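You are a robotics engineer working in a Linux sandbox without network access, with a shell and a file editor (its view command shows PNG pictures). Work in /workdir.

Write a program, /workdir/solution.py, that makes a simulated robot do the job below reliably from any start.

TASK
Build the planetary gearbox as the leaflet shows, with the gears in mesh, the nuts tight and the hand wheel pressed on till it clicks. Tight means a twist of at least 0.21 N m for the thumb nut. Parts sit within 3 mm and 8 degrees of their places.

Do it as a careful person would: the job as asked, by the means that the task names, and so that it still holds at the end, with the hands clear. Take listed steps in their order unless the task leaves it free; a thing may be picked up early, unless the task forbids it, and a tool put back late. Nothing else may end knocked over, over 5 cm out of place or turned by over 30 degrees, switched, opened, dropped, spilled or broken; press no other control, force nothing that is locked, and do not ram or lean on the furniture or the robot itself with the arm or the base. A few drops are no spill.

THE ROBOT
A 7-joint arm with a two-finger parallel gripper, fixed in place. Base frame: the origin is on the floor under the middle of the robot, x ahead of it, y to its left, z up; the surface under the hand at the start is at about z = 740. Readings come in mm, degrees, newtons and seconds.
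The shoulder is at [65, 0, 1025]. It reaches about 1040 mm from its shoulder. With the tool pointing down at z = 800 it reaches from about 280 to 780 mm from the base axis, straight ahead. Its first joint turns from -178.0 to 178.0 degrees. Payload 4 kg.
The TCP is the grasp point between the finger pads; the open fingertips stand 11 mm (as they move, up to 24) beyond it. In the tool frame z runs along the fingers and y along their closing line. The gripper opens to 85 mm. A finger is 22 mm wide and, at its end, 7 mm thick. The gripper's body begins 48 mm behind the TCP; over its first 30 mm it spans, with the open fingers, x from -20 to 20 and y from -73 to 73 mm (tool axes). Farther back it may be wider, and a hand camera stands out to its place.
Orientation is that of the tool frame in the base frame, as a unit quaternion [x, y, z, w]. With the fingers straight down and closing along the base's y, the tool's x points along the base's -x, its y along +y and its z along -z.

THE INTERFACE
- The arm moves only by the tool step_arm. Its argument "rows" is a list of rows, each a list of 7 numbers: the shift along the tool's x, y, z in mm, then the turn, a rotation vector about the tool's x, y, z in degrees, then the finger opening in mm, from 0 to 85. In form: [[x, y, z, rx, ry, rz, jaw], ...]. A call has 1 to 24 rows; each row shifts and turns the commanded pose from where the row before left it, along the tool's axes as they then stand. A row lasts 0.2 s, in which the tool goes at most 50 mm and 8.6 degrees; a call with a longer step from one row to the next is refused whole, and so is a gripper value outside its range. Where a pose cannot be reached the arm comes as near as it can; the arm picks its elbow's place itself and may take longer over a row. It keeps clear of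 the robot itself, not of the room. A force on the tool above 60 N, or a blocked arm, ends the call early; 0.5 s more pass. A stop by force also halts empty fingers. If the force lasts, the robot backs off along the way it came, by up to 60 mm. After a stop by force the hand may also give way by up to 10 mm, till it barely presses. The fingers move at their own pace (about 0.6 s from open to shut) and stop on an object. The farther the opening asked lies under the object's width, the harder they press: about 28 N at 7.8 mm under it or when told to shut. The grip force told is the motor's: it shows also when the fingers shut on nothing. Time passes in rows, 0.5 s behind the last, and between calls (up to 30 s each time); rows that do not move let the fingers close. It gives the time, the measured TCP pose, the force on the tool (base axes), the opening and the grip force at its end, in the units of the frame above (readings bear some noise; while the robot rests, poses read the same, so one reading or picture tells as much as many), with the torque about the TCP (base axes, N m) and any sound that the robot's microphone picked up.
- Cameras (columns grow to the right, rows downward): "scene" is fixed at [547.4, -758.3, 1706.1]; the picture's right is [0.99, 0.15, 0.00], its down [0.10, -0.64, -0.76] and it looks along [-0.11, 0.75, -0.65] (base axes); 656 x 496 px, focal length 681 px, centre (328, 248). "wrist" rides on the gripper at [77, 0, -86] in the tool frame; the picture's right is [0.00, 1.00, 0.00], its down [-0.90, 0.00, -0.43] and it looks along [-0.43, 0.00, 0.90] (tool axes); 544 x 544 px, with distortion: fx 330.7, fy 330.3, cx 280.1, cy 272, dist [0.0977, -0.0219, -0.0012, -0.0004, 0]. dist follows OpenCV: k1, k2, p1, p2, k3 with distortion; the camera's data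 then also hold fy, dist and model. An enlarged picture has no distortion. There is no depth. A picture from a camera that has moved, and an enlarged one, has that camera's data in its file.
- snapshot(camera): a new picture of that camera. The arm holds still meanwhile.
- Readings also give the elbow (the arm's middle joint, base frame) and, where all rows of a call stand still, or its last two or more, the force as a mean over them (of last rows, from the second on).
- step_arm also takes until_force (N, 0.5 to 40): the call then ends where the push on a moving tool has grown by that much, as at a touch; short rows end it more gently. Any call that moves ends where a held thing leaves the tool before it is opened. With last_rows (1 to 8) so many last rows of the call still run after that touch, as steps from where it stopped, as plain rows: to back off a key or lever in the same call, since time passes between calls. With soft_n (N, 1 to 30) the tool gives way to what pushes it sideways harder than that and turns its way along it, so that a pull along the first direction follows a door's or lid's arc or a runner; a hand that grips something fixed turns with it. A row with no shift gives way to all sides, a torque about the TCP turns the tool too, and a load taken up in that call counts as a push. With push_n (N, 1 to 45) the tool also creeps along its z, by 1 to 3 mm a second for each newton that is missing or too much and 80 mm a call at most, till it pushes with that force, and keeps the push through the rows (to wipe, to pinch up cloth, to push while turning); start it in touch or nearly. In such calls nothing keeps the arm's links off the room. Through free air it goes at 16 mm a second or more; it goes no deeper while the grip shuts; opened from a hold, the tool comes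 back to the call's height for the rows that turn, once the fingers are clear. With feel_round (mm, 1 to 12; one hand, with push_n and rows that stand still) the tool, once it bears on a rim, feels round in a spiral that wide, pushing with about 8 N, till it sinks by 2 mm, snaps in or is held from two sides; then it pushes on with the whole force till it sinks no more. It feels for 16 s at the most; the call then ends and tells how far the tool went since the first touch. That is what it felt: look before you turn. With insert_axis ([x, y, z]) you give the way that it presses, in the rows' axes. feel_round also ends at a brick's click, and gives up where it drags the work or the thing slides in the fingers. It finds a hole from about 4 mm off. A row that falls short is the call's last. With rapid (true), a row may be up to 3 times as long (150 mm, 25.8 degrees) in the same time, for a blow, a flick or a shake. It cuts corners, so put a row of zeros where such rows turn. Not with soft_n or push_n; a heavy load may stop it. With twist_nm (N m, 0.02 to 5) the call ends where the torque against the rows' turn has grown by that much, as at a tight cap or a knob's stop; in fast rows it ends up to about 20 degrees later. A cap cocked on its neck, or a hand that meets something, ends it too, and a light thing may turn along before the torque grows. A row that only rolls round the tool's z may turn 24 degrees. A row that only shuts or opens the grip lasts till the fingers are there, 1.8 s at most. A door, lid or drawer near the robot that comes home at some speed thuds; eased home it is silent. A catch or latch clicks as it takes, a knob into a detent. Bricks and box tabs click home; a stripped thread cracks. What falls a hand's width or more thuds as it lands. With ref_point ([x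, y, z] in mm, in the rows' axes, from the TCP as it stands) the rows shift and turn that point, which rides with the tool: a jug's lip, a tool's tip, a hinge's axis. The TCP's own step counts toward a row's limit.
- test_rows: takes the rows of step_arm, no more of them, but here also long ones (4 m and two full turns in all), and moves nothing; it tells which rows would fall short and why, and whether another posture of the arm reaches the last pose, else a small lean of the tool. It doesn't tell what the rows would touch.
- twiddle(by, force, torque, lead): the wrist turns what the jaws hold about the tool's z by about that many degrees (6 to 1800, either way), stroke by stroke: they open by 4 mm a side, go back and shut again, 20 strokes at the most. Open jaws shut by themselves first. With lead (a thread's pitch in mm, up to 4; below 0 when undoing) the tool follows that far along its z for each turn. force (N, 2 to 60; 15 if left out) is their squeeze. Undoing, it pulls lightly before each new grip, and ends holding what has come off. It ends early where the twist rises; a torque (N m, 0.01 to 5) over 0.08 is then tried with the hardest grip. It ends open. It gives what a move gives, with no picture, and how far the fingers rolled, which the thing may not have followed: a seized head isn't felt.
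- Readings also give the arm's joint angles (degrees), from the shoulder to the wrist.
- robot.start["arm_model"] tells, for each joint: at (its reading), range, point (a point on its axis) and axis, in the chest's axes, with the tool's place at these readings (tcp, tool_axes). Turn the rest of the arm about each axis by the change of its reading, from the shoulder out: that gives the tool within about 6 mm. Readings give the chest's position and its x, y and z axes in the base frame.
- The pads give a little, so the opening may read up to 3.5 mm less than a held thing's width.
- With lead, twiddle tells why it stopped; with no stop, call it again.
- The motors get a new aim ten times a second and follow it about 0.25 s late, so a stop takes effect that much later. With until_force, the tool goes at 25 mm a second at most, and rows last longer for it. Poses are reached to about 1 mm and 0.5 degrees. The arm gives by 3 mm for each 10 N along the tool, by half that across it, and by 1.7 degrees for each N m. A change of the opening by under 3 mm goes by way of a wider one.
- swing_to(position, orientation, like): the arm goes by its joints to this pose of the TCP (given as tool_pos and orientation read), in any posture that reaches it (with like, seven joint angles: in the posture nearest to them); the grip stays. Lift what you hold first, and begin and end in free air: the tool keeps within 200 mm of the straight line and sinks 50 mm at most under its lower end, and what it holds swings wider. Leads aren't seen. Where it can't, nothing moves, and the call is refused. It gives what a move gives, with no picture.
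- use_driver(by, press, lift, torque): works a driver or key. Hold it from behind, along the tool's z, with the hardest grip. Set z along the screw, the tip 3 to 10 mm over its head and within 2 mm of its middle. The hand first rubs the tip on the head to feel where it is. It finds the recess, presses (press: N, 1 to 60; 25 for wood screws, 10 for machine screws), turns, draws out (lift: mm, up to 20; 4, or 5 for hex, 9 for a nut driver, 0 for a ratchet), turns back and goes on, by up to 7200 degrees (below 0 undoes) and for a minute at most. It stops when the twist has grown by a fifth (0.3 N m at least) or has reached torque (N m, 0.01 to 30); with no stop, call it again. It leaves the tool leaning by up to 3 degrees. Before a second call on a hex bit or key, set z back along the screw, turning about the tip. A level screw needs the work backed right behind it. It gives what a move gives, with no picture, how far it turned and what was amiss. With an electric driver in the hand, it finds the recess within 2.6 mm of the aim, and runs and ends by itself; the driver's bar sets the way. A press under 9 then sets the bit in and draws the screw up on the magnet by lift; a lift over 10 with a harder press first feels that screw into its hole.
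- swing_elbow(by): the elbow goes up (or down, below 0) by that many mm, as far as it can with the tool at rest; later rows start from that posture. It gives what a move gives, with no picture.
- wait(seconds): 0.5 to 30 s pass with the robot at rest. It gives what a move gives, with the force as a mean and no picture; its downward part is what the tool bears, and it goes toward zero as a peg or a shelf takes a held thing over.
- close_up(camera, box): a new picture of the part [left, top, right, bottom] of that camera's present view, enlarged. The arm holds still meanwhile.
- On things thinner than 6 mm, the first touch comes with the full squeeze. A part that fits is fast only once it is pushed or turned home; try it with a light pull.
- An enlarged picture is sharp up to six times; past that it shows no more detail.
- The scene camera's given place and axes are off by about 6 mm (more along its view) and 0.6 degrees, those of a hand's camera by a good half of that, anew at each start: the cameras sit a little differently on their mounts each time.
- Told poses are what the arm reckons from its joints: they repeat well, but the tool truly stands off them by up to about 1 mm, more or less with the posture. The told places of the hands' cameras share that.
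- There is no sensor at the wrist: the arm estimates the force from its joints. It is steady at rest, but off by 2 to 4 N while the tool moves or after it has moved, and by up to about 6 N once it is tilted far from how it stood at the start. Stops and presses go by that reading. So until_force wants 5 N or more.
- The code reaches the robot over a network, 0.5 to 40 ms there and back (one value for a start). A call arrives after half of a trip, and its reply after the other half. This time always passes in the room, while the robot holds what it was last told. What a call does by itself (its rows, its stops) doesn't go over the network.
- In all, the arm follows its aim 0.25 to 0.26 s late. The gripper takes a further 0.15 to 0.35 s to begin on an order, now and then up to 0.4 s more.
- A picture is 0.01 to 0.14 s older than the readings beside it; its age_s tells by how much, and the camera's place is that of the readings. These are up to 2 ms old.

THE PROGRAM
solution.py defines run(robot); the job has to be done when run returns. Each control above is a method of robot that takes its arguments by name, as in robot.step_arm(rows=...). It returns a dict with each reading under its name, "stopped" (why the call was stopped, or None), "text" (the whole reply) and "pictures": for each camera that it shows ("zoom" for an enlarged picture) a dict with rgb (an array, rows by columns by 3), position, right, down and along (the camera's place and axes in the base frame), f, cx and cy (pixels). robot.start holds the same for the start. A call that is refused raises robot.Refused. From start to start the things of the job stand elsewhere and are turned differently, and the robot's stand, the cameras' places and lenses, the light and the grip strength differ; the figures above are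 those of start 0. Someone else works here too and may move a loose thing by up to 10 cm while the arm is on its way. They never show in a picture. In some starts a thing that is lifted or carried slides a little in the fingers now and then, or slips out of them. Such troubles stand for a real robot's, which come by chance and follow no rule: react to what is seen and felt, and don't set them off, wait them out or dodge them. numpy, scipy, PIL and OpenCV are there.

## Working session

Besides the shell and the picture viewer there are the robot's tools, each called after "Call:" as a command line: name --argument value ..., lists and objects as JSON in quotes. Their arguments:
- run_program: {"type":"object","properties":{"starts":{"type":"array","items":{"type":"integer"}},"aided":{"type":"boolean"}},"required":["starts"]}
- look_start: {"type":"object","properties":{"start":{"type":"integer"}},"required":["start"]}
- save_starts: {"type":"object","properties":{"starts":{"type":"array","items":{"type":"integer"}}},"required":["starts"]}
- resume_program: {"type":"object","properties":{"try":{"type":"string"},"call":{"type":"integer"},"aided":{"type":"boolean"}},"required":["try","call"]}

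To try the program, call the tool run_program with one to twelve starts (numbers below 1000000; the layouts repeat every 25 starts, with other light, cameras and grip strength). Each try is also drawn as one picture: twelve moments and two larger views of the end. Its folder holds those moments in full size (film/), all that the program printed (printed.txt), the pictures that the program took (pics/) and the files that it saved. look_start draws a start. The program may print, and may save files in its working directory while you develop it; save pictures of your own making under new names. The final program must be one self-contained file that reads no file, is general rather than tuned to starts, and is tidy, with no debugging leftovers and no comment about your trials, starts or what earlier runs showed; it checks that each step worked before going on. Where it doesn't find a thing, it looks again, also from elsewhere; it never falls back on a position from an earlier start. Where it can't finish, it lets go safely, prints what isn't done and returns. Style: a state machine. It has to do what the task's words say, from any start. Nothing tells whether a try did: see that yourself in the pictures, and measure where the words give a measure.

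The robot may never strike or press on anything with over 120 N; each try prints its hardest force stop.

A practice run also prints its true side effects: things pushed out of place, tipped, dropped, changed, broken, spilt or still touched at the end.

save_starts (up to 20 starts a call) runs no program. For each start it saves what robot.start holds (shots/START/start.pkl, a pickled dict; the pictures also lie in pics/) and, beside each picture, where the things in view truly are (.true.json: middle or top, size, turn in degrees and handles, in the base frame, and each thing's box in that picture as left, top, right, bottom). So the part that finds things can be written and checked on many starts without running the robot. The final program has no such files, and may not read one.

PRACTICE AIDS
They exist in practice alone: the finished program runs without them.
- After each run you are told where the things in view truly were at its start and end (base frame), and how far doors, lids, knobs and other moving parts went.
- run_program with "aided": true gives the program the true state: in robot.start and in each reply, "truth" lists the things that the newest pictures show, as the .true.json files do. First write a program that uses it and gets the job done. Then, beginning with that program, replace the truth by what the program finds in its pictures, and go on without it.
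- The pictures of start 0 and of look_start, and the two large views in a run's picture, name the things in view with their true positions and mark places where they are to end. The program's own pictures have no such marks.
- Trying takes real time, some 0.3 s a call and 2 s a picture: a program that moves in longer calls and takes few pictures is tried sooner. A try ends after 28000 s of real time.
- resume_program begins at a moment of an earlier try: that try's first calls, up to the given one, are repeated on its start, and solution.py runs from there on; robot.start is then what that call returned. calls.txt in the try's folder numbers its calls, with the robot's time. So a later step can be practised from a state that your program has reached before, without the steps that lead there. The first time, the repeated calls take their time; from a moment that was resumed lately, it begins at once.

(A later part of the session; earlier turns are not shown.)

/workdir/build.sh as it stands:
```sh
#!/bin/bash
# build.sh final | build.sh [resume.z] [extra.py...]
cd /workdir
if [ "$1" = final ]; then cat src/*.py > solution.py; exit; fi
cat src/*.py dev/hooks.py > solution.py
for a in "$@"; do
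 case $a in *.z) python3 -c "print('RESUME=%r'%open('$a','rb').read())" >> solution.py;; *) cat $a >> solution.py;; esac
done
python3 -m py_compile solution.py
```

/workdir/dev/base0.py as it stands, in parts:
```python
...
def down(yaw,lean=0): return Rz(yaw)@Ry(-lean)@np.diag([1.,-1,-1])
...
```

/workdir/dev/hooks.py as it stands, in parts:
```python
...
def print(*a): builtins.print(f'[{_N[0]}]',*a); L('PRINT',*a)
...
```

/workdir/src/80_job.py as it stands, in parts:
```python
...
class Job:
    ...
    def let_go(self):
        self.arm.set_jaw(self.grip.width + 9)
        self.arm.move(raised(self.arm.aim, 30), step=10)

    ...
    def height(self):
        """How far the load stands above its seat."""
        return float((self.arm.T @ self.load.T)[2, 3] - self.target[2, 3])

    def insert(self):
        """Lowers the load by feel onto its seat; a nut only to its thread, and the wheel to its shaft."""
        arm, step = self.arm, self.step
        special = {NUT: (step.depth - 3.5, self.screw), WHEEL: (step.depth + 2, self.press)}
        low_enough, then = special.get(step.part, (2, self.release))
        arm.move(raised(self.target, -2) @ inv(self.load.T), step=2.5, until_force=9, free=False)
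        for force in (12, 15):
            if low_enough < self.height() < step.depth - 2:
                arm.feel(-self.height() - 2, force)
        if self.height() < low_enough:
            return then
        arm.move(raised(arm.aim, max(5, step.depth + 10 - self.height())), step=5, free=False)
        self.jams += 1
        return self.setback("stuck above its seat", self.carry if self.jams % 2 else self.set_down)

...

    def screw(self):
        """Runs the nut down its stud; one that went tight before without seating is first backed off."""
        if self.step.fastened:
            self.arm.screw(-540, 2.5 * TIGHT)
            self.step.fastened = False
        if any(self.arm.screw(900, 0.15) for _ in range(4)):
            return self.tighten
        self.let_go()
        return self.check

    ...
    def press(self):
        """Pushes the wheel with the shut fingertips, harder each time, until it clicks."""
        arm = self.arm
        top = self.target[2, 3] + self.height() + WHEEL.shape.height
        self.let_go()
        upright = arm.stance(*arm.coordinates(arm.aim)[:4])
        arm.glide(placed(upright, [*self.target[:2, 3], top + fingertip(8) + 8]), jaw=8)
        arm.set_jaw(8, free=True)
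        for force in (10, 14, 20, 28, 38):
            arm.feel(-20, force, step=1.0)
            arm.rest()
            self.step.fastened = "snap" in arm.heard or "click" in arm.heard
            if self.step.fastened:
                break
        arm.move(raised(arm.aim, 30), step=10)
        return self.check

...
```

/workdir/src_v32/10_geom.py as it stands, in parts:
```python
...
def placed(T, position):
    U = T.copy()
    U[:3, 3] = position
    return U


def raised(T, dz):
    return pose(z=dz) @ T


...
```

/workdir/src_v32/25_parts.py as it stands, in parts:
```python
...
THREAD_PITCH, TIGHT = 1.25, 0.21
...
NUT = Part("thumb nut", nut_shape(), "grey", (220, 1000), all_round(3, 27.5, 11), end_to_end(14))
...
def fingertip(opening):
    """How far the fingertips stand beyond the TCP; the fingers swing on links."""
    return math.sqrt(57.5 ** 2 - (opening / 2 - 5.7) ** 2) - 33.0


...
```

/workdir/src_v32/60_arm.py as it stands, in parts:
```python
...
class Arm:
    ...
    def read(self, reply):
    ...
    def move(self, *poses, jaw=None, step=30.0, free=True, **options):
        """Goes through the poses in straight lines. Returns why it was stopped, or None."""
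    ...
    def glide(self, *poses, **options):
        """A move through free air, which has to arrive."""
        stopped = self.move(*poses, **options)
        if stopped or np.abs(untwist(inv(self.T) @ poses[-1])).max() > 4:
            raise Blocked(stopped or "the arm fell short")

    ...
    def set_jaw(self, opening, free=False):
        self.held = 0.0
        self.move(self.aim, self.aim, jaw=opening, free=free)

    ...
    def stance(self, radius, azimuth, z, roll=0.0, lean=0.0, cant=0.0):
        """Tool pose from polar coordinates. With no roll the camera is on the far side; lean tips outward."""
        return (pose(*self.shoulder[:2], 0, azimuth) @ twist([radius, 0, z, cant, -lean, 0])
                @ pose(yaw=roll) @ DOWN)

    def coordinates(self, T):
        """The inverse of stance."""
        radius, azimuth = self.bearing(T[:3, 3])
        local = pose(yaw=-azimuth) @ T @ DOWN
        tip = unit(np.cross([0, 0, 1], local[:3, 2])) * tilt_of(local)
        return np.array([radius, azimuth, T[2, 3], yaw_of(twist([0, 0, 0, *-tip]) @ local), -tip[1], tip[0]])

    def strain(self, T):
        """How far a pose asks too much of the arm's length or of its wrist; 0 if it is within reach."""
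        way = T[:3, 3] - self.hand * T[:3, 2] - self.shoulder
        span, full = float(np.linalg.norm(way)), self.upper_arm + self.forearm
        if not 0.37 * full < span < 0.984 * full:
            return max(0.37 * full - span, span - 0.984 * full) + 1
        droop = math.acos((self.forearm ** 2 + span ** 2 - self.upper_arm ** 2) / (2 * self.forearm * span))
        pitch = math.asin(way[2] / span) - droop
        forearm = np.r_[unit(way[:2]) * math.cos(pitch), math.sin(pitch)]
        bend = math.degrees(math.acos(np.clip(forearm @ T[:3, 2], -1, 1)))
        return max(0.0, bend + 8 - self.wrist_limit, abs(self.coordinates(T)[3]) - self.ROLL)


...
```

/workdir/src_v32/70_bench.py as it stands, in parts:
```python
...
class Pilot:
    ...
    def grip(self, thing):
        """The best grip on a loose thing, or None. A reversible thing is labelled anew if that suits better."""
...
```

```bash
cd /workdir; cat > solution.py <<'EOF'
def run(robot):
    print(robot.start["text"])
EOF
sed -n 110,284p src/70_bench.py
```

```text
        return seen


# ---------------------------------------------------------------- planning


class Grip:
    """A way to hold a part, and the tilt at which the hand can then put it on the table."""

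    def __init__(self, part, pinch, tool, opening, tilt):
        self.tool, self.width, self.opening, self.tilt = tool, pinch.width, opening, tilt
        self.fits = pinch in part.pinches and np.allclose(tool, pinch.tool(0))
        tipped = twist([0, 0, 0, *unit(np.cross([0, 0, 1], tool[:3, 2])) * tilt]) @ pose(*-part.shape.middle)
        self.rest = raised(tipped, -apply(tipped, part.shape.skin)[:, 2].min())


class Pilot:
    """Chooses poses and ways for the hand that it can reach and that keep it clear of things."""

    CRUISE, CARRY = TABLE + 103.0, TABLE + 40.0

    def __init__(self, arm, eye, bench):
        self.arm, self.eye, self.bench = arm, eye, bench
        self.random, self.variety = np.random.default_rng(0), 0.0

    def whim(self):
        """A random cost, so that a choice that has failed is not made over and over."""
        return self.random.uniform(0, self.variety)

    def above(self, T):
        """The pose raised until the hand passes over everything but the leaflet."""
        return raised(T, max(0.0, self.CRUISE - Hand(0).lowest(T)))

    def afloat(self, T, load, points):
        """The pose at the least height at which hand and load are well clear of the points."""
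        hand, middle = Hand(self.arm.width), apply(T, load.middle())
        needed = near(points, middle, load.part.shape.size + 22)[:, 2].max(initial=0) + 18
        T = raised(T, max(needed, self.CARRY) - min(hand.lowest(T), apply(T, load.points())[:, 2].min()))
        while hand.clearance(T, points) < 10:
            T = raised(T, 8)
        return T

    def crossing(self, goal, stride, load=None):
        """Poses that lead from high over the tool to high over the goal, bent round the leaflet where need be."""
        arm, hand, board = self.arm, Hand(85), self.bench.board_points
        start, end = arm.coordinates(self.above(arm.aim)), arm.coordinates(self.above(goal))
        wound = arm.reply["joint angles"][6]
        start[3] = wound + wrap(start[3] - wound)
        shares = np.linspace(0, 1, math.ceil(max(np.abs(end - start) / [stride, stride / 10, 40, 7, 7, 7]) + 1.01))
        bends = np.minimum(1, 4 * np.minimum(shares, 1 - shares))

        def room(T):
            brushes = load is not None and len(near(board, apply(T, load.middle()), load.part.shape.size + 15))
            return 0.0 if brushes else hand.clearance(T, board)

        ways = []
        for inward, upward in ((0, 0), (60, 0), (120, 0), (200, 0), (120, 120), (120, 240)):
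            line = start + np.outer(shares, end - start) + np.outer(bends, [-inward, 0, upward, 0, 0, 0])
            way = [arm.stance(*point) for point in line]
            ways.append((min(map(room, way[1:-1]), default=40.0), way))
            if ways[-1][0] > 15:
                break
        return max(ways, key=lambda way: way[0])[1]

    def travel(self, goal, jaw=85):
        """Takes the empty hand up, across and down to the goal."""
        way = self.crossing(goal, 40)
        if jaw > self.arm.jaw + 3 and way[0][2, 3] > self.arm.aim[2, 3] + 5:
            self.arm.glide(way[0], step=45)
        self.arm.glide(*way, goal, jaw=jaw, step=45)

    def carry(self, goal, load):
        """Brings the load over the goal, at an easy pace and no higher than need be."""
        points = self.bench.obstacles()
        way = [self.afloat(T, load, points) for T in self.crossing(goal, 20, load)]
        heights = [max(T[2, 3] for T in way[max(0, k - 1):k + 2]) for k in range(len(way))]
        self.arm.glide(*(raised(T, z - T[2, 3]) for T, z in zip(way, heights)), way[-1], step=26)

    def lookout(self, spot, distance, side=None):
        """A pose from which the camera has the spot in free view: from above, or aslant from a side (degrees)."""
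        radius, azimuth = self.arm.bearing(spot)
        sighted = apply(self.eye.told, distance * unit(np.array([0, -0.25 * (side is None), 1])))
        options = []
        for roll, lean in itertools.product((0, -45, 45, -90, 90, -130, 130), range(-10, 60, 5)):
            T = self.arm.stance(radius, azimuth, 0, roll, lean)
            T = self.above(placed(T, spot - T[:3, :3] @ sighted))
            cost = abs(lean) + (abs(roll) / 10 if side is None else abs(roll - side) / 2) + self.whim()
            cost += 3 * max(0, 30 - Hand(85).clearance(T, self.bench.board_points)) + 200 * self.arm.strain(T)
            options.append((cost, T))
        return min(options, key=lambda option: option[0])[1]

    def holds_on(self, thing):
        """(cost, end, pinch, lean, tilt) of the ways to come at a thing; those that need no regrip are cheapest."""
        part, holds = thing.part, []
        ends = [thing.T, thing.T @ part.shape.flip] if part.reversible and not thing.standing() else [thing.T]
        for end, pinch in itertools.product(ends, (*part.pinches, *part.makeshifts)):
            frame, whim = end @ pinch.T, self.whim() + 120 * (pinch not in part.pinches)
            for lean in range(-176, 177, 4):
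                back = np.array([-math.sin(math.radians(lean)), 0, math.cos(math.radians(lean))])
                slant, askew = np.degrees(np.arccos(np.clip([frame[2, :3] @ back, pinch.T[2, :3] @ back], -1, 1)))
                for tilt in (0, 12, 24, 90, 180):
                    if max(slant, abs(askew - tilt)) < 57 and (tilt == 0 or askew > 36):
                        cost = slant / 2 + 1.5 * max(slant, abs(askew - tilt)) + 25 * (askew > 1) + 3 * tilt
                        holds.append((cost + 120 * abs(frame[2, 1]) * (askew > 1) + whim, end, pinch, lean, tilt))
        return sorted(holds, key=lambda hold: hold[0])

    def grip(self, thing):
        """The best grip on a loose thing, or None. A reversible thing is labelled anew if that suits better."""
        arm, part = self.arm, thing.part
        points, own = near(self.bench.obstacles(but=thing), thing.middle(), 300), thing.points()
        floor = TABLE + PLATE_TOP * (self.bench.off_plate(thing.middle()) < 0)
        least, best = math.inf, None
        for cost, end, pinch, lean, tilt in self.holds_on(thing):
            if cost > least:
                break
            depths, rises = ((9, 6, 3, 0, -3), (0, 4, -3, 8, -6)) if lean else ((9,), (0, 4, 8))
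            for depth, rise, spare in itertools.product(depths, rises, (16, 8, 5)):
                tool = pinch.tool(lean, depth, rise)
                T, hand, shut = end @ tool, Hand(pinch.width + spare), Hand(pinch.width + 2)
                roll, _, cant = arm.coordinates(T)[3:]
                total = cost + abs(roll) / 15 + abs(cant) / 4 + 2 * abs(rise) + (9 - depth) / 2 + 250 / spare ** 2
                if total > least or min(hand.lowest(T), shut.lowest(T)) < floor + 0.7 or not pinch.holds(tool):
                    continue
                if arm.strain(T) or arm.strain(self.above(T)):
                    break
                grip = Grip(part, pinch, tool, pinch.width + spare, tilt)
                if shut.lowest(grip.rest @ tool) < 0.3 or shut.clearance(T, own) == 0 and part is not RING:
                    continue
                room = hand.descent(T, points)
                total += 2 * max(0, 12 - room) + 30 * max(0, 3 - room)
                if total < least and room > 0.5 and hand.descent(T, own) > 1:
                    least, best, thing.T = total, grip, end
        return best

    def fitting_room(self, T, load):
        """How much room the hand has at a tool pose on the plate; 0 if it is out of reach."""
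        if self.arm.strain(T) or self.arm.strain(raised(T, 80)):
            return 0.0
        return Hand(self.arm.held + 9).descent(T, near(self.bench.obstacles(), apply(T, load.middle()), 260))

    def fitting_pose(self, seat, load):
        """Which of the part's like poses on a seat suits the hand best, or None."""
        options = []
        for turn in range(0, 360, load.part.shape.period or 10):
            T = seat @ pose(yaw=turn) @ inv(load.T)
            room, aside = self.fitting_room(T, load), apart(T @ pose(70), self.bench.plate)
            if room > 0.5:
                cost = 10 * max(0, 6 - room) + aside / 10 + (self.arm.coordinates(T)[3] / 40) ** 2
                options.append((cost + self.whim(), turn))
        return seat @ pose(yaw=min(options)[1]) if options else None

    def free_place(self, load, rest):
        """A pose for the load on a free bit of table within easy reach, or None. `rest` is how it is to lie there."""
        bench, arm = self.bench, self.arm
        points, hand, here = bench.obstacles(), Hand(arm.held + 16), apply(arm.aim, load.middle())
        spots = []
        for radius, azimuth in itertools.product(range(400, 661, 20), arm.bearing(here)[1] + np.arange(-80, 81, 2.5)):
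            spot = np.r_[arm.shoulder[:2] + polar(radius, azimuth), TABLE]
            room = min(np.linalg.norm((points[::3] - spot)[:, :2], axis=1).min(), bench.plan.inside(spot) - 25,
                       *(apart(pose(*spot), thing.T) - thing.part.shape.radius for thing in bench.loose),
                       bench.off_plate(spot)) - load.part.shape.radius
            if room > 15:
                spots.append((np.linalg.norm(spot - here) + 10 * max(0, 50 - room) + 10 * self.whim(), spot))
        for _, spot in sorted(spots, key=lambda option: option[0])[:150]:
            turns = []
            for turn in range(0, 360, 10):
                place = pose(*spot, turn) @ rest
                T = place @ inv(load.T)
                if not arm.strain(T) and not arm.strain(self.above(T)) and hand.descent(T, points) > 8:
                    outward = place[:2, 2] @ unit(spot[:2] - arm.shoulder[:2])
                    swing = np.abs(arm.coordinates(T) - arm.coordinates(arm.aim))[3:].sum()
                    turns.append((swing + abs(arm.coordinates(T)[3]) + 400 * max(0, outward), turn))
            if turns:
                return pose(*spot, min(turns)[1]) @ rest
        return None
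```

Call:
resume_program --try "033_start243" --call 460

```text
start 243: the program ran to its end; ended at 771 s after 0 calls; force stops 0; side effects: none; picture: runs/038_start243/film.png
truly, at the start (base frame, mm): planet carrier middle [192.0, 531.0, 759.0], turned 146.0 degrees; ring gear middle [373.0, 629.0, 748.0], turned -121.0 degrees; sun gear middle [251.0, 808.0, 773.0], turned 110.0 degrees; bearing bridge middle [618.0, 277.0, 744.0], turned 118.0 degrees; planet gear middle [178.0, 408.0, 755.0], turned -79.0 degrees; planet bush middle [698.0, 68.0, 755.0], turned 66.0 degrees; spacer middle [579.0, 18.0, 750.0], turned -163.0 degrees; planet gear middle [132.0, 804.0, 755.0], turned 104.0 degrees; planet bush middle [547.0, 497.0, 755.0], turned 115.0 degrees; spacer middle [507.0, 191.0, 750.0], turned 104.0 degrees; planet gear middle [8.0, 653.0, 755.0], turned -34.0 degrees; planet bush middle [748.0, 214.0, 755.0], turned 126.0 degrees; spacer middle [411.0, 169.0, 750.0], turned -22.0 degrees; thumb nut middle [481.0, 118.0, 747.0], turned -167.0 degrees; thumb nut middle [786.0, 324.0, 747.0], turned 148.0 degrees; thumb nut middle [632.0, 65.0, 747.0], turned -35.0 degrees
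truly, at the end (base frame, mm): planet carrier middle [444.0, 384.0, 771.0], turned 74.0 degrees; ring gear middle [450.0, 392.0, 770.0], turned -165.0 degrees; sun gear middle [453.0, 382.0, 795.0], turned 147.0 degrees; bearing bridge middle [448.0, 400.0, 802.0], turned -165.0 degrees; planet gear middle [462.0, 348.0, 776.0], turned -75.0 degrees; planet bush middle [462.0, 347.0, 776.0], turned 130.0 degrees; spacer middle [524.0, 363.0, 788.0], turned -90.0 degrees; planet gear middle [478.0, 408.0, 776.0], turned 47.0 degrees; planet gear middle [418.0, 392.0, 776.0], turned -133.0 degrees; spacer middle [400.0, 330.0, 788.0], turned -1.0 degrees; thumb nut middle [400.0, 330.0, 818.0], turned 25.0 degrees; thumb nut middle [786.0, 324.0, 747.0], turned 148.0 degrees; thumb nut middle [632.0, 65.0, 747.0], turned -35.0 degrees; hand wheel middle [787.0, 43.0, 749.0], turned 86.0 degrees; leaflet middle [690.0, 611.0, 873.0], turned -46.0 degrees
clock: 770.9
tool_pos: [400.5, 329.5, 842.9]
orientation: [-0.34, 0.941, 0.002, -0.01]
wrist_force: [0.5, -0.3, -0.7]
mean force: [0.49, -0.43, -0.5]
torque: [0.14, 0.05, 0.01]
width: 41.2
finger_force: 0.1
joint angles: [69.8, 41.2, 42.2, 97.6, -33.1, 55.5, -154.9]
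elbow: [163.0, 261.0, 1339.0]
chest position: [-0.0, 0.2, 1024.6]
chest axes: [[1.0, 0.0, 0.0], [0.0, 1.0, 0.0], [0.0, 0.0, 1.0]]
fingers rolled: 900.0
strokes: 6
```

Call:
resume_program --try "033_start243" --call 463

```text
start 243: the program ran to its end; ended at 843 s after 0 calls; force stops 0; side effects: none; picture: runs/039_start243/film.png
truly, at the start (base frame, mm): planet carrier middle [192.0, 531.0, 759.0], turned 146.0 degrees; ring gear middle [373.0, 629.0, 748.0], turned -121.0 degrees; sun gear middle [251.0, 808.0, 773.0], turned 110.0 degrees; bearing bridge middle [618.0, 277.0, 744.0], turned 118.0 degrees; planet gear middle [178.0, 408.0, 755.0], turned -79.0 degrees; planet bush middle [698.0, 68.0, 755.0], turned 66.0 degrees; spacer middle [579.0, 18.0, 750.0], turned -163.0 degrees; planet gear middle [132.0, 804.0, 755.0], turned 104.0 degrees; planet bush middle [547.0, 497.0, 755.0], turned 115.0 degrees; spacer middle [507.0, 191.0, 750.0], turned 104.0 degrees; planet gear middle [8.0, 653.0, 755.0], turned -34.0 degrees; planet bush middle [748.0, 214.0, 755.0], turned 126.0 degrees; spacer middle [411.0, 169.0, 750.0], turned -22.0 degrees; thumb nut middle [481.0, 118.0, 747.0], turned -167.0 degrees; thumb nut middle [786.0, 324.0, 747.0], turned 148.0 degrees; thumb nut middle [632.0, 65.0, 747.0], turned -35.0 degrees
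truly, at the end (base frame, mm): planet carrier middle [444.0, 384.0, 771.0], turned 74.0 degrees; ring gear middle [450.0, 392.0, 770.0], turned -165.0 degrees; sun gear middle [453.0, 382.0, 795.0], turned 147.0 degrees; bearing bridge middle [448.0, 400.0, 802.0], turned -165.0 degrees; planet gear middle [462.0, 348.0, 776.0], turned -75.0 degrees; planet bush middle [462.0, 347.0, 776.0], turned 130.0 degrees; spacer middle [524.0, 363.0, 788.0], turned -90.0 degrees; planet gear middle [478.0, 408.0, 776.0], turned 47.0 degrees; spacer middle [434.0, 454.0, 788.0], turned 93.0 degrees; planet gear middle [418.0, 392.0, 776.0], turned -133.0 degrees; planet bush middle [418.0, 392.0, 776.0], turned 116.0 degrees; spacer middle [400.0, 330.0, 788.0], turned -1.0 degrees; thumb nut middle [400.0, 330.0, 815.0], turned -161.0 degrees; thumb nut middle [786.0, 324.0, 747.0], turned 148.0 degrees; thumb nut middle [632.0, 65.0, 747.0], turned -35.0 degrees; hand wheel middle [787.0, 43.0, 749.0], turned 86.0 degrees
clock: 842.6
tool_pos: [400.7, 330.1, 841.8]
orientation: [-0.704, 0.71, 0.007, -0.009]
wrist_force: [-0.1, -0.4, -0.6]
mean force: [0.04, -0.19, -0.45]
torque: [0.14, 0.01, 0.05]
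width: 41.2
finger_force: 0.1
joint angles: [61.7, 38.2, 28.4, 97.2, -22.9, 51.6, -114.1]
elbow: [190.0, 228.0, 1354.0]
chest position: [-0.0, 0.2, 1024.6]
chest axes: [[1.0, 0.0, 0.0], [0.0, 1.0, 0.0], [0.0, 0.0, 1.0]]
fingers rolled: 900.0
strokes: 6
```

```bash
cd /workdir && cp final_033.py solution.py; cat runs/03[89]*/printed.txt | grep -v "^chest\|^elbow"
```

```text
clock: 770.9
tool_pos: [400.5, 329.5, 842.9]
orientation: [-0.34, 0.941, 0.002, -0.01]
wrist_force: [0.5, -0.3, -0.7]
mean force: [0.49, -0.43, -0.5]
torque: [0.14, 0.05, 0.01]
width: 41.2
finger_force: 0.1
joint angles: [69.8, 41.2, 42.2, 97.6, -33.1, 55.5, -154.9]
fingers rolled: 900.0
strokes: 6
clock: 842.6
tool_pos: [400.7, 330.1, 841.8]
orientation: [-0.704, 0.71, 0.007, -0.009]
wrist_force: [-0.1, -0.4, -0.6]
mean force: [0.04, -0.19, -0.45]
torque: [0.14, 0.01, 0.05]
width: 41.2
finger_force: 0.1
joint angles: [61.7, 38.2, 28.4, 97.2, -22.9, 51.6, -114.1]
fingers rolled: 900.0
strokes: 6
```

```bash
cd /workdir && awk '$1>=700 && $1<=745' runs/033_start243/calls.txt | tr '\n' ';'; tail -2 runs/033_start243/calls.txt; ls runs/033_start243/film
```

```text
700 1197.8 s step_arm;701 1199.3 s step_arm;702 1200.5 s wait;703 1200.6 s close_up;704 1200.8 s close_up;705 1201.9 s step_arm;706 1204.1 s step_arm;707 1205.2 s step_arm;708 1207.9 s step_arm;709 1209.1 s wait;710 1209.1 s close_up;711 1210.1 s step_arm;712 1215.0 s step_arm;713 1216.1 s step_arm;714 1217.4 s step_arm;715 1218.4 s step_arm;716 1223.5 s step_arm;717 1224.7 s wait;718 1224.8 s snapshot;719 1225.0 s close_up;720 1227.3 s step_arm;721 1228.5 s wait;722 1228.5 s close_up;723 1229.4 s step_arm;724 1230.7 s step_arm;725 1232.0 s step_arm;726 1233.1 s step_arm;727 1237.6 s step_arm;728 1239.0 s step_arm;729 1240.1 s step_arm;730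 1242.4 s step_arm;731 1243.6 s wait;732 1243.7 s snapshot;733 1249.4 s step_arm;734 1250.8 s step_arm;735 1252.0 s wait;736 1252.0 s close_up;737 1255.6 s step_arm;738 1256.8 s wait;739 1256.8 s close_up;740 1260.4 s step_arm;741 1261.6 s wait;742 1261.6 s close_up;743 1274.1 s step_arm;744 1275.6 s step_arm;745 1276.8 s wait;1132 2214.8 s close_up
1133 2223.5 s step_arm
00_0s.png
01_57s.png
02_122s.png
03_197s.png
04_307s.png
05_480s.png
06_665s.png
07_936s.png
08_1150s.png
09_1429s.png
10_1835s.png
11_2224s.png
```

View /workdir/runs/033_start243/film.png

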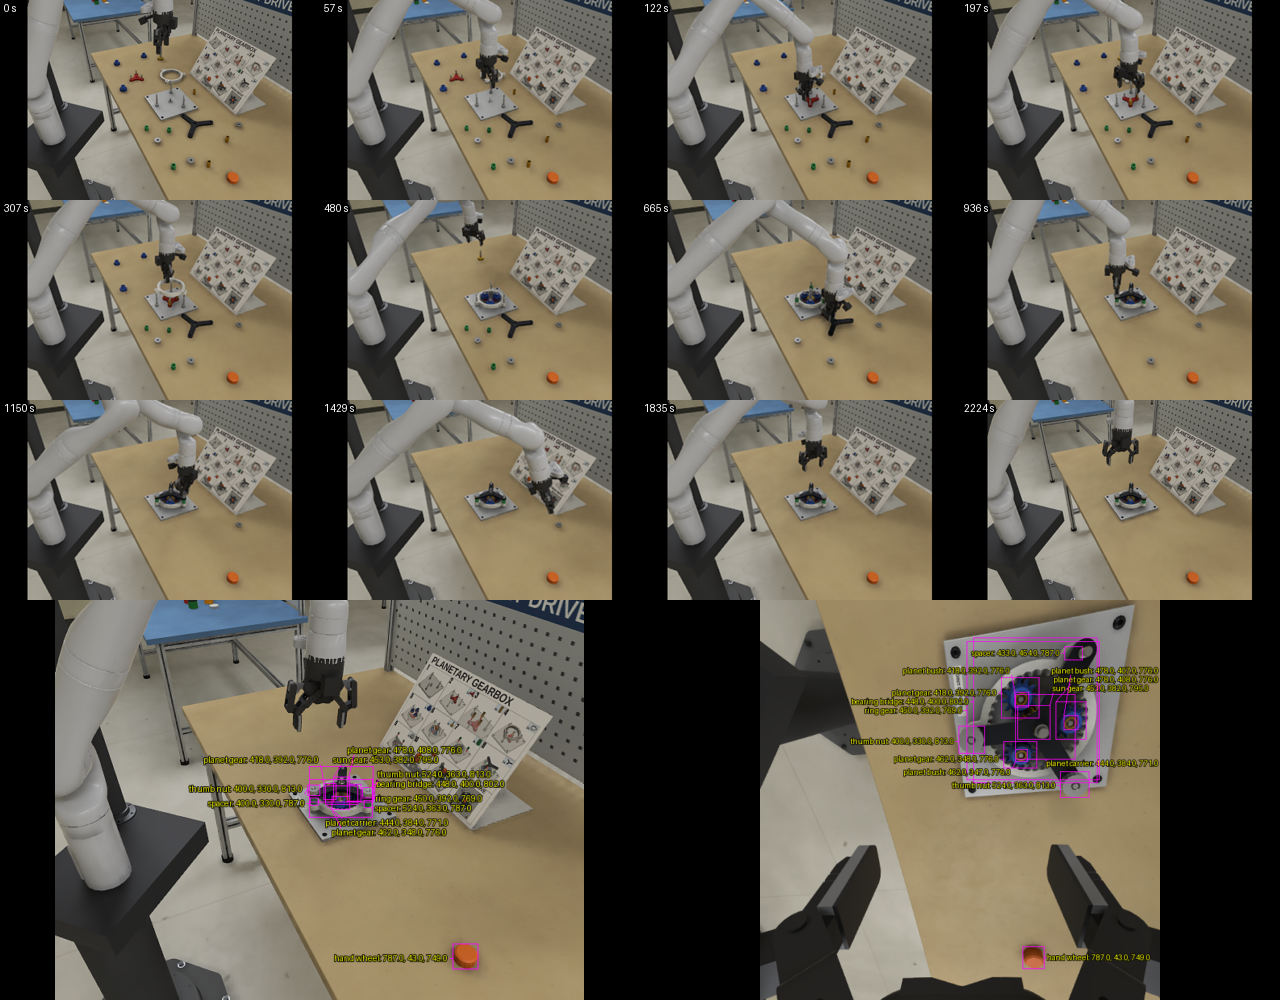

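```bash
cd /workdir && python3 -c "
import cv2,numpy as np
a=cv2.imread('runs/033_start243/film/08_1150s.png');b=cv2.imread('runs/033_start243/film/11_2224s.png');print(a.shape)
h,w=a.shape[:2]
c=lambda x:cv2.resize(x[h//2:,:w//2],None,fx=2,fy=2)
cv2.imwrite('tmp/a.png',np.hstack([c(a),c(b)]))"
```

```text
(400, 640, 3)
```

View /workdir/tmp/a.png

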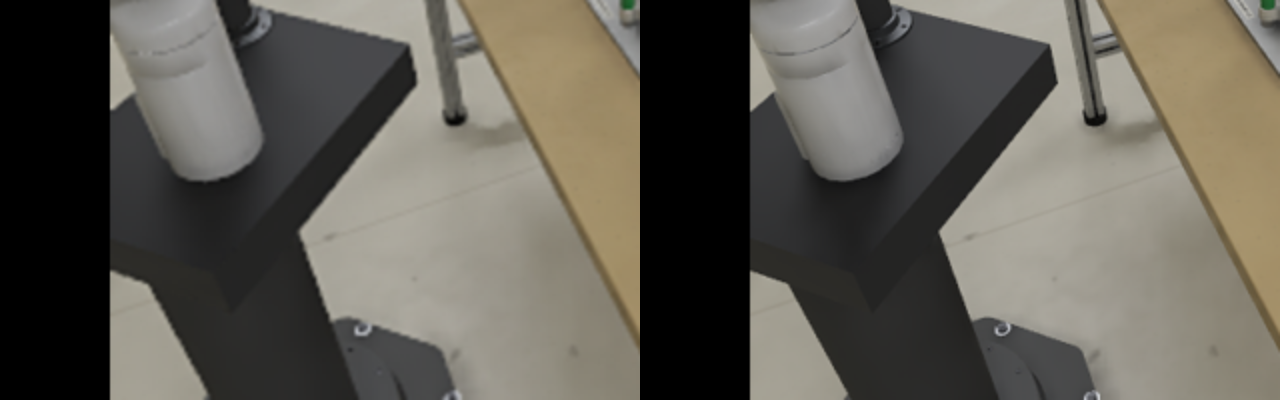

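```bash
cd /workdir; cat > solution.py <<'EOF'
def run(robot):
    print(robot.start["text"])
    for k in range(8):
        for c in ("scene","wrist"):
            r=robot.snapshot(camera=c)
            print(c,[(t['centre'],t.get('tilt')) for t in r['truth'] if 'nut' in t['name']])
        r=robot.wait(seconds=0.5+k*.3)
        print([l for l in r["text"].splitlines() if l.startswith(("heard","clock"))])
EOF
```

```text
(no output)
```

Call:
resume_program --try "033_start243" --call 727 --aided true

```text
start 243: the program ran to its end; ended at 1258 s after 24 calls; force stops 0; side effects: gb nut is still touched; picture: runs/040_start243/film.png
truly, at the start (base frame, mm): planet carrier middle [192.0, 531.0, 759.0], turned 146.0 degrees; ring gear middle [373.0, 629.0, 748.0], turned -121.0 degrees; sun gear middle [251.0, 808.0, 773.0], turned 110.0 degrees; bearing bridge middle [618.0, 277.0, 744.0], turned 118.0 degrees; planet gear middle [178.0, 408.0, 755.0], turned -79.0 degrees; planet bush middle [698.0, 68.0, 755.0], turned 66.0 degrees; spacer middle [579.0, 18.0, 750.0], turned -163.0 degrees; planet gear middle [132.0, 804.0, 755.0], turned 104.0 degrees; planet bush middle [547.0, 497.0, 755.0], turned 115.0 degrees; spacer middle [507.0, 191.0, 750.0], turned 104.0 degrees; planet gear middle [8.0, 653.0, 755.0], turned -34.0 degrees; planet bush middle [748.0, 214.0, 755.0], turned 126.0 degrees; spacer middle [411.0, 169.0, 750.0], turned -22.0 degrees; thumb nut middle [481.0, 118.0, 747.0], turned -167.0 degrees; thumb nut middle [786.0, 324.0, 747.0], turned 148.0 degrees; thumb nut middle [632.0, 65.0, 747.0], turned -35.0 degrees
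truly, at the end (base frame, mm): planet carrier middle [444.0, 384.0, 771.0], turned 74.0 degrees; ring gear middle [450.0, 392.0, 769.0], turned -165.0 degrees; sun gear middle [453.0, 382.0, 795.0], turned 147.0 degrees; bearing bridge middle [448.0, 400.0, 802.0], turned -165.0 degrees; planet gear middle [462.0, 348.0, 776.0], turned -75.0 degrees; planet bush middle [462.0, 347.0, 776.0], turned 130.0 degrees; spacer middle [524.0, 363.0, 787.0], turned -90.0 degrees; planet gear middle [478.0, 408.0, 776.0], turned 47.0 degrees; planet bush middle [478.0, 407.0, 776.0], turned 107.0 degrees; planet gear middle [418.0, 392.0, 776.0], turned -133.0 degrees; planet bush middle [418.0, 392.0, 776.0], turned 116.0 degrees; spacer middle [400.0, 330.0, 787.0], turned 0.0 degrees; thumb nut middle [400.0, 330.0, 813.0], turned -172.0 degrees; thumb nut middle [786.0, 324.0, 747.0], turned 148.0 degrees; thumb nut middle [526.0, 363.0, 843.0], turned -10.0 degrees; hand wheel middle [787.0, 43.0, 749.0], turned 86.0 degrees
clock: 1240.9
tool_pos: [524.5, 363.8, 859.0]
orientation: [0.215, 0.977, -0.002, 0.001]
wrist_force: [0.8, -1.4, -0.1]
torque: [0.45, -0.01, 0.02]
width: 26.9
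finger_force: 37.4
joint angles: [20.9, 53.0, -37.3, 68.3, 31.6, 68.6, 97.0]
elbow: [374.1, 112.9, 1280.9]
joints allow a turn about the tool's z of: [320.0, -90.0]
chest position: [-0.0, 0.2, 1024.6]
chest axes: [[1.0, 0.0, 0.0], [0.0, 1.0, 0.0], [0.0, 0.0, 1.0]]
scene [([400.0, 330.0, 813.0], 0), ([786.0, 324.0, 747.0], 0), ([526.0, 363.0, 843.0], 0)]
wrist [([400.0, 330.0, 813.0], 0), ([786.0, 324.0, 747.0], 0), ([526.0, 363.0, 843.0], 0)]
['clock: 1242.0']
scene [([400.0, 330.0, 813.0], 0), ([786.0, 324.0, 747.0], 0), ([526.0, 363.0, 843.0], 0)]
wrist [([400.0, 330.0, 813.0], 0), ([786.0, 324.0, 747.0], 0), ([526.0, 363.0, 843.0], 0)]
['clock: 1243.4']
scene [([400.0, 330.0, 813.0], 0), ([786.0, 324.0, 747.0], 0), ([526.0, 363.0, 843.0], 0)]
wrist [([400.0, 330.0, 813.0], 0), ([786.0, 324.0, 747.0], 0), ([526.0, 363.0, 843.0], 0)]
['clock: 1245.1']
scene [([400.0, 330.0, 813.0], 0), ([786.0, 324.0, 747.0], 0), ([526.0, 363.0, 843.0], 0)]
wrist [([400.0, 330.0, 813.0], 0), ([786.0, 324.0, 747.0], 0), ([526.0, 363.0, 843.0], 0)]
['clock: 1247.0']
scene [([400.0, 330.0, 813.0], 0), ([786.0, 324.0, 747.0], 0), ([526.0, 363.0, 843.0], 0)]
wrist [([400.0, 330.0, 813.0], 0), ([786.0, 324.0, 747.0], 0), ([526.0, 363.0, 843.0], 0)]
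['clock: 1249.3']
scene [([400.0, 330.0, 813.0], 0), ([786.0, 324.0, 747.0], 0), ([526.0, 363.0, 843.0], 0)]
wrist [([400.0, 330.0, 813.0], 0), ([786.0, 324.0, 747.0], 0), ([526.0, 363.0, 843.0], 0)]
['clock: 1251.8']
scene [([400.0, 330.0, 813.0], 0), ([786.0, 324.0, 747.0], 0), ([526.0, 363.0, 843.0], 0)]
wrist [([400.0, 330.0, 813.0], 0), ([786.0, 324.0, 747.0], 0), ([526.0, 363.0, 843.0], 0)]
['clock: 1254.7']
scene [([400.0, 330.0, 813.0], 0), ([786.0, 324.0, 747.0], 0), ([526.0, 363.0, 843.0], 0)]
wrist [([400.0, 330.0, 813.0], 0), ([786.0, 324.0, 747.0], 0), ([526.0, 363.0, 843.0], 0)]
['clock: 1257.9']
```

```bash
cd /workdir && cp final_033.py solution.py; cat runs/040*/printed.txt | grep -v "^chest\|^elbow"
```

```text
clock: 1240.9
tool_pos: [524.5, 363.8, 859.0]
orientation: [0.215, 0.977, -0.002, 0.001]
wrist_force: [0.8, -1.4, -0.1]
torque: [0.45, -0.01, 0.02]
width: 26.9
finger_force: 37.4
joint angles: [20.9, 53.0, -37.3, 68.3, 31.6, 68.6, 97.0]
joints allow a turn about the tool's z of: [320.0, -90.0]
scene [([400.0, 330.0, 813.0], 0), ([786.0, 324.0, 747.0], 0), ([526.0, 363.0, 843.0], 0)]
wrist [([400.0, 330.0, 813.0], 0), ([786.0, 324.0, 747.0], 0), ([526.0, 363.0, 843.0], 0)]
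['clock: 1242.0']
scene [([400.0, 330.0, 813.0], 0), ([786.0, 324.0, 747.0], 0), ([526.0, 363.0, 843.0], 0)]
wrist [([400.0, 330.0, 813.0], 0), ([786.0, 324.0, 747.0], 0), ([526.0, 363.0, 843.0], 0)]
['clock: 1243.4']
scene [([400.0, 330.0, 813.0], 0), ([786.0, 324.0, 747.0], 0), ([526.0, 363.0, 843.0], 0)]
wrist [([400.0, 330.0, 813.0], 0), ([786.0, 324.0, 747.0], 0), ([526.0, 363.0, 843.0], 0)]
['clock: 1245.1']
scene [([400.0, 330.0, 813.0], 0), ([786.0, 324.0, 747.0], 0), ([526.0, 363.0, 843.0], 0)]
wrist [([400.0, 330.0, 813.0], 0), ([786.0, 324.0, 747.0], 0), ([526.0, 363.0, 843.0], 0)]
['clock: 1247.0']
scene [([400.0, 330.0, 813.0], 0), ([786.0, 324.0, 747.0], 0), ([526.0, 363.0, 843.0], 0)]
wrist [([400.0, 330.0, 813.0], 0), ([786.0, 324.0, 747.0], 0), ([526.0, 363.0, 843.0], 0)]
['clock: 1249.3']
scene [([400.0, 330.0, 813.0], 0), ([786.0, 324.0, 747.0], 0), ([526.0, 363.0, 843.0], 0)]
wrist [([400.0, 330.0, 813.0], 0), ([786.0, 324.0, 747.0], 0), ([526.0, 363.0, 843.0], 0)]
['clock: 1251.8']
scene [([400.0, 330.0, 813.0], 0), ([786.0, 324.0, 747.0], 0), ([526.0, 363.0, 843.0], 0)]
wrist [([400.0, 330.0, 813.0], 0), ([786.0, 324.0, 747.0], 0), ([526.0, 363.0, 843.0], 0)]
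['clock: 1254.7']
scene [([400.0, 330.0, 813.0], 0), ([786.0, 324.0, 747.0], 0), ([526.0, 363.0, 843.0], 0)]
wrist [([400.0, 330.0, 813.0], 0), ([786.0, 324.0, 747.0], 0), ([526.0, 363.0, 843.0], 0)]
['clock: 1257.9']
```

```bash
cd /workdir; cat dev/ed.py; python3 - <<'EOF'
import sys; sys.path.insert(0,'dev')
p='src/80_job.py'; s=open(p).read()
def sub(a,b):
    global s
    assert s.count(a)==1,a
    s=s.replace(a,b)
sub('''        for force in (12, 15):
            if low_enough < self.height() < step.depth - 2:
''','''        if step.part is NUT and abs(self.height() - step.depth) <= 2:
            arm.move(arm.aim, arm.aim, push_n=10, feel_round=2.5)
        for force in (12, 15):
            if low_enough < self.height() < step.depth - 2:
''')
sub('''    def screw(self):
        """Runs the nut down its stud; one that went tight before without seating is first backed off."""
        if self.step.fastened:
            self.arm.screw(-540, 2.5 * TIGHT)
            self.step.fastened = False
        if any(self.arm.screw(900, 0.15) for _ in range(4)):
            return self.tighten
        self.let_go()
''','''    def straddle(self, above):
        """Sets the open fingers, which wander as they turn, squarely round a nut so far above its seat."""
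        arm, width = self.arm, self.grip.width
        arm.set_jaw(width + 10)
        level = raised(self.target, above + fingertip(width) + 4)
        arm.move(placed(arm.upright(), level[:3, 3]), step=3, until_force=8)

    def screw(self):
        """Runs the nut down its stud; one that went tight before without seating is first backed off."""
        if self.step.fastened:
            self.arm.screw(-540, 2.5 * TIGHT)
            self.step.fastened = False
        for above in (4, 2, 2, 2):
            snug = self.arm.screw(900, 0.15)
            self.straddle(0 if snug else above)
            if snug:
                return self.tighten
        self.let_go()
''')
sub('''        upright = arm.stance(*arm.coordinates(arm.aim)[:4])
        arm.glide(placed(upright, [''','''        arm.glide(placed(arm.upright(), [''')
open(p,'w').write(s)
p='src/60_arm.py'; s=open(p).read()
sub('''    def strain(self, T):
''','''    def upright(self):
        """The commanded pose with the fingers straight down."""
        return self.stance(*self.coordinates(self.aim)[:4])

    def strain(self, T):
''')
open(p,'w').write(s)
EOF
python3 dev/n1.py 032; python3 dev/n1.py 025; grep -A3 "STATE tighten" runs/032_start14/dev.log | cut -c1-200 | head -20
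```

```text
def sub(p,a,b):
    p='/workdir/'+(p if '/' in p else 'src/'+p); s=open(p).read(); assert s.count(a)==1,(p,a,s.count(a)); open(p,'w').write(s.replace(a,b))
def between(p,a,b,new):
    p='/workdir/'+(p if '/' in p else 'src/'+p); s=open(p).read(); i=s.index(a); j=s.index(b,i); open(p,'w').write(s[:i]+new+s[j:])
129 22.8 h7.6 end-0.4 dxy1.7 T0.15 | h7.0 end-0.5 dxy1.3 T0.15 | h8.5 end4.3 dxy0.7 T0.15 17 [('planet gear', 87, 448, 0.47), ('planet gear', 84, 662, 0.46)]
t14 24.2 h12.9 end2.4 dxy1.1 T0.15 | h8.4 end2.9 dxy0.2 T0.15 | h8.0 end0.4 dxy0.4 T0.15 | h7.7 end-1.1 dxy0.7 T0.15 18 [('planet gear', -16, 696, 0.46), ('planet bush', 224, 552, 0.49), ('planet gear', 190, 677, 0.49)]
t16 21.5 h7.9 end2.0 dxy1.2 T0.15 | h7.9 end-0.7 dxy0.6 T0.15 | h7.7 end-1.0 dxy0.7 T0.15 18 [('planet gear', 12, 583, 0.45), ('planet gear', 268, 877, 0.47), ('planet gear', 22, 776, 0.44), ('sun gear', 430, 651, 0.48), ('thumb nut', 538, 350, 0.36)]
183 20.6 h8.0 end2.8 dxy1.5 T0.15 | h7.8 end0.8 dxy0.6 T0.15 | h8.0 end0.8 dxy1.4 T0.15 17 [('planet gear', 400, 257, 0.37), ('planet gear', 128, 719, 0.32), ('planet gear', -8, 657, 0.34), ('sun gear', 311, 526, 0.48), ('spacer', 721, 180, 0.44), ('planet bush', 688, 280, 0.48)]
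t20 30.5 h7.9 end2.4 dxy1.4 T0.15 | h8.1 end3.0 dxy0.1 T0.15 | h8.0 end1.0 dxy0.3 T0.15 17 [('planet gear', 62, 516, 0.44), ('planet gear', -32, 665, 0.4), ('sun gear', 159, 796, 0.49), ('planet gear', 76, 754, 0.45)]
t21 34.4 h8.1 end1.8 dxy0.8 T0.15 | h7.9 end1.6 dxy0.8 T0.15 | h8.2 end1.2 dxy0.8 T0.15 17 [('planet gear', 84, 656, 0.47), ('planet gear', 224, 805, 0.44), ('sun gear', 573, 500, 0.47), ('planet bush', 746, 16, 0.44)]
t47 30.5 h7.9 end2.2 dxy0.8 T0.15 | h8.1 end2.6 dxy0.5 T0.15 | h8.2 end3.9 dxy0.3 T0.15 17 [('sun gear', 303, 461, 0.41), ('planet gear', 604, 538, 0.28), ('planet gear', 463, 454, 0.48), ('planet gear', 507, 390, 0.41)]
t48 30.9 h7.9 end4.1 dxy0.4 T0.15 | h8.0 end1.9 dxy0.4 T0.15 | h8.1 end3.9 dxy0.6 T0.15 17 [('planet gear', 425, 764, 0.45)]
101 21.8 h3.9 end-3.0 dxy1.2 T0.15 | h6.7 end0.3 dxy1.3 T0.15 | h6.9 end1.3 dxy0.8 T0.15 19 [('planet gear', 211, 469, 0.46), ('thumb nut', 699, 209, 0.28), ('thumb nut', 679, 334, 0.36)]
125 25.3 h7.9 end1.5 dxy0.8 T0.15 | h7.9 end0.3 dxy0.9 T0.15 | h7.6 end-1.2 dxy0.7 T0.15 17 [('planet gear', 102, 447, 0.42), ('planet gear', 163, 400, 0.42), ('sun gear', -79, 690, 0.45), ('planet gear', 110, 782, 0.45)]
127 21.2 h7.8 end2.8 dxy0.4 T0.15 | h8.0 end4.0 dxy0.6 T0.15 | h8.1 end4.3 dxy0.4 T0.15 17 [('planet gear', 131, 395, 0.46), ('planet gear', -26, 713, 0.43), ('planet gear', -103, 652, 0.38)]
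128 30.5 h8.2 end2.2 dxy0.3 T0.15 | h8.3 end4.3 dxy0.8 T0.15 | h7.9 end3.6 dxy0.5 T0.15 18 [('sun gear', 91, 705, 0.44), ('planet gear', 17, 615, 0.49), ('planet bush', 100, 716, 0.38)]
129 21.2 h7.8 end1.5 dxy2.9 T0.15 | h7.7 end2.2 dxy0.8 T0.15 | h7.7 end2.5 dxy0.8 T0.15 17 [('planet gear', 88, 448, 0.48), ('planet gear', 85, 662, 0.45)]
130 32.9 h8.2 end1.6 dxy0.2 T0.15 | h8.0 end1.4 dxy0.3 T0.15 | h7.7 end-1.3 dxy0.7 T0.15 17 [('sun gear', -3, 573, 0.46), ('planet gear', 145, 867, 0.36), ('planet gear', 59, 747, 0.39), ('planet gear', 55, 653, 0.43)]
131 20.4 h7.9 end3.8 dxy0.8 T0.15 | h7.7 end3.1 dxy0.4 T0.15 | h8.1 end3.4 dxy0.2 T0.15 17 [('spacer', 332, 301, 0.48), ('planet gear', 210, 372, 0.33), ('planet gear', 177, 483, 0.42), ('planet gear', -41, 621, 0.38), ('sun gear', 15, 759, 0.47), ('spacer', 720, 195, 0.47)]
132 34.4 h7.7 end3.0 dxy0.6 T0.15 | h8.1 end2.3 dxy1.4 T0.15 | h7.9 end1.4 dxy1.1 T0.15 17 [('spacer', 466, 32, 0.48), ('planet gear', 233, 338, 0.31), ('sun gear', 249, 601, 0.35), ('planet gear', 64, 672, 0.29), ('planet gear', 242, 812, 0.38), ('spacer', 569, 297, 0.45)]
133 34.4  17 [('planet gear', 401, 259, 0.46), ('planet gear', -6, 658, 0.49)]
134 21.2 h7.1 end-0.5 dxy1.0 T0.15 | h7.7 end-1.4 dxy2.3 T0.15 | h7.5 end-0.4 dxy1.2 T0.15 17 [('planet gear', 49, 507, 0.47), ('planet gear', 49, 609, 0.46), ('sun gear', 221, 777, 0.45), ('planet gear', 135, 698, 0.45), ('planet bush', 520, 523, 0.49)]
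135 27.6 h7.4 end-0.9 dxy0.3 T0.15 | h7.8 end-0.8 dxy0.4 T0.15 | h7.8 end-1.0 dxy1.1 T0.15 18 [('planet gear', 253, 504, 0.41), ('planet gear', 229, 360, 0.41), ('sun gear', 195, 641, 0.43), ('planet gear', 417, 789, 0.4), ('thumb nut', 769, 189, 0.38)]
136 35.6 h8.0 end2.1 dxy1.2 T0.15 | h7.4 end-1.9 dxy0.7 T0.15 | h8.1 end-0.5 dxy0.3 T0.15 17 [('planet gear', 177, 338, 0.41), ('planet gear', 122, 623, 0.4), ('planet gear', 63, 585, 0.44), ('sun gear', 206, 691, 0.44)]
[480] STATE tighten (15, 'thumb nut') real 831
[481]   mv10  t=935.0 [329.3, 470.7, 834.5] F [1.1, -0.1, -0.1] M [-0.08, 0.14, -0.03] w 42.4 0.1 q [52, 44, -13, 84, 11, 52, -11] 
[482]   mv2  t=937.1 [329.5, 470.7, 834.6] F [0.2, 0.6, -0.3] M [-0.13, 0.09, -0.05] w 27.9 24.7 q [52, 44, -13, 84, 11, 52, -11] mean force: [-0.38, 0.7, -0.42]
[483]   mv1  t=937.8 [329.4, 470.7, 834.6] F [-0.9, 1.2, -0.7] M [-0.3, -0.2, 0.29] w 27.9 24.4 q [53, 44, -12, 84, 10, 52, -16] 
--
[550] STATE tighten (14, 'thumb nut') real 1046
[551]   mv10  t=1187.8 [454.1, 503.6, 833.1] F [0.2, 2.0, 0.6] M [-0.35, -0.23, -0.12] w 41.2 0.0 q [49, 56, -9, 56, 10, 68, -4] 
[552]   mv2  t=1189.2 [453.7, 505.3, 833.1] F [-0.7, 2.7, 0.7] M [-0.12, -0.16, -0.16] w 27.5 25.1 q [49, 56, -9, 56, 9, 68, -4] mean force: [0.18, 1.71, 0.82]
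[553]   mv1  t=1190.0 [453.3, 504.6, 833.0] F [-2.3, 4.4, -0.3] M [-0.22, -0.15, 0.02] w 27.3 24.6 q [49, 57, -8, 55, 8, 69, -9] 
--
[608] STATE tighten (13, 'thumb nut') real 1202
[609]   mv2  t=1434.1 [363.1, 594.6, 831.2] F [-1.1, 1.2, 0.7] M [-0.29, -0.48, -0.04] w 27.3 24.6 q [59, 60, -9, 48, 7, 72, -12] mean force: [-1.54, 0.43, 0.78]
[610]   mv1  t=1434.8 [363.1, 594.6, 831.1] F [0.2, 1.6, 0.6] M [-0.43, -0.27, 0.1] w 27.3 24.5 q [60, 60, -8, 48, 6, 71, -17] 
[611]   mv1  t=1436.0 [363.1, 594.6, 831.3] F [-0.4, 0.4, 0.4] M [-0.28, -0.24, -0.11] w 35.3 0.0 q [60, 60, -8, 48, 6, 71, -17] mean force: [0.23, 1.2, 0.45]
```

```bash
cd /workdir; ./build.sh && python3 -c "import solution" && rm -f dev.log
```

```text
(no output)
```

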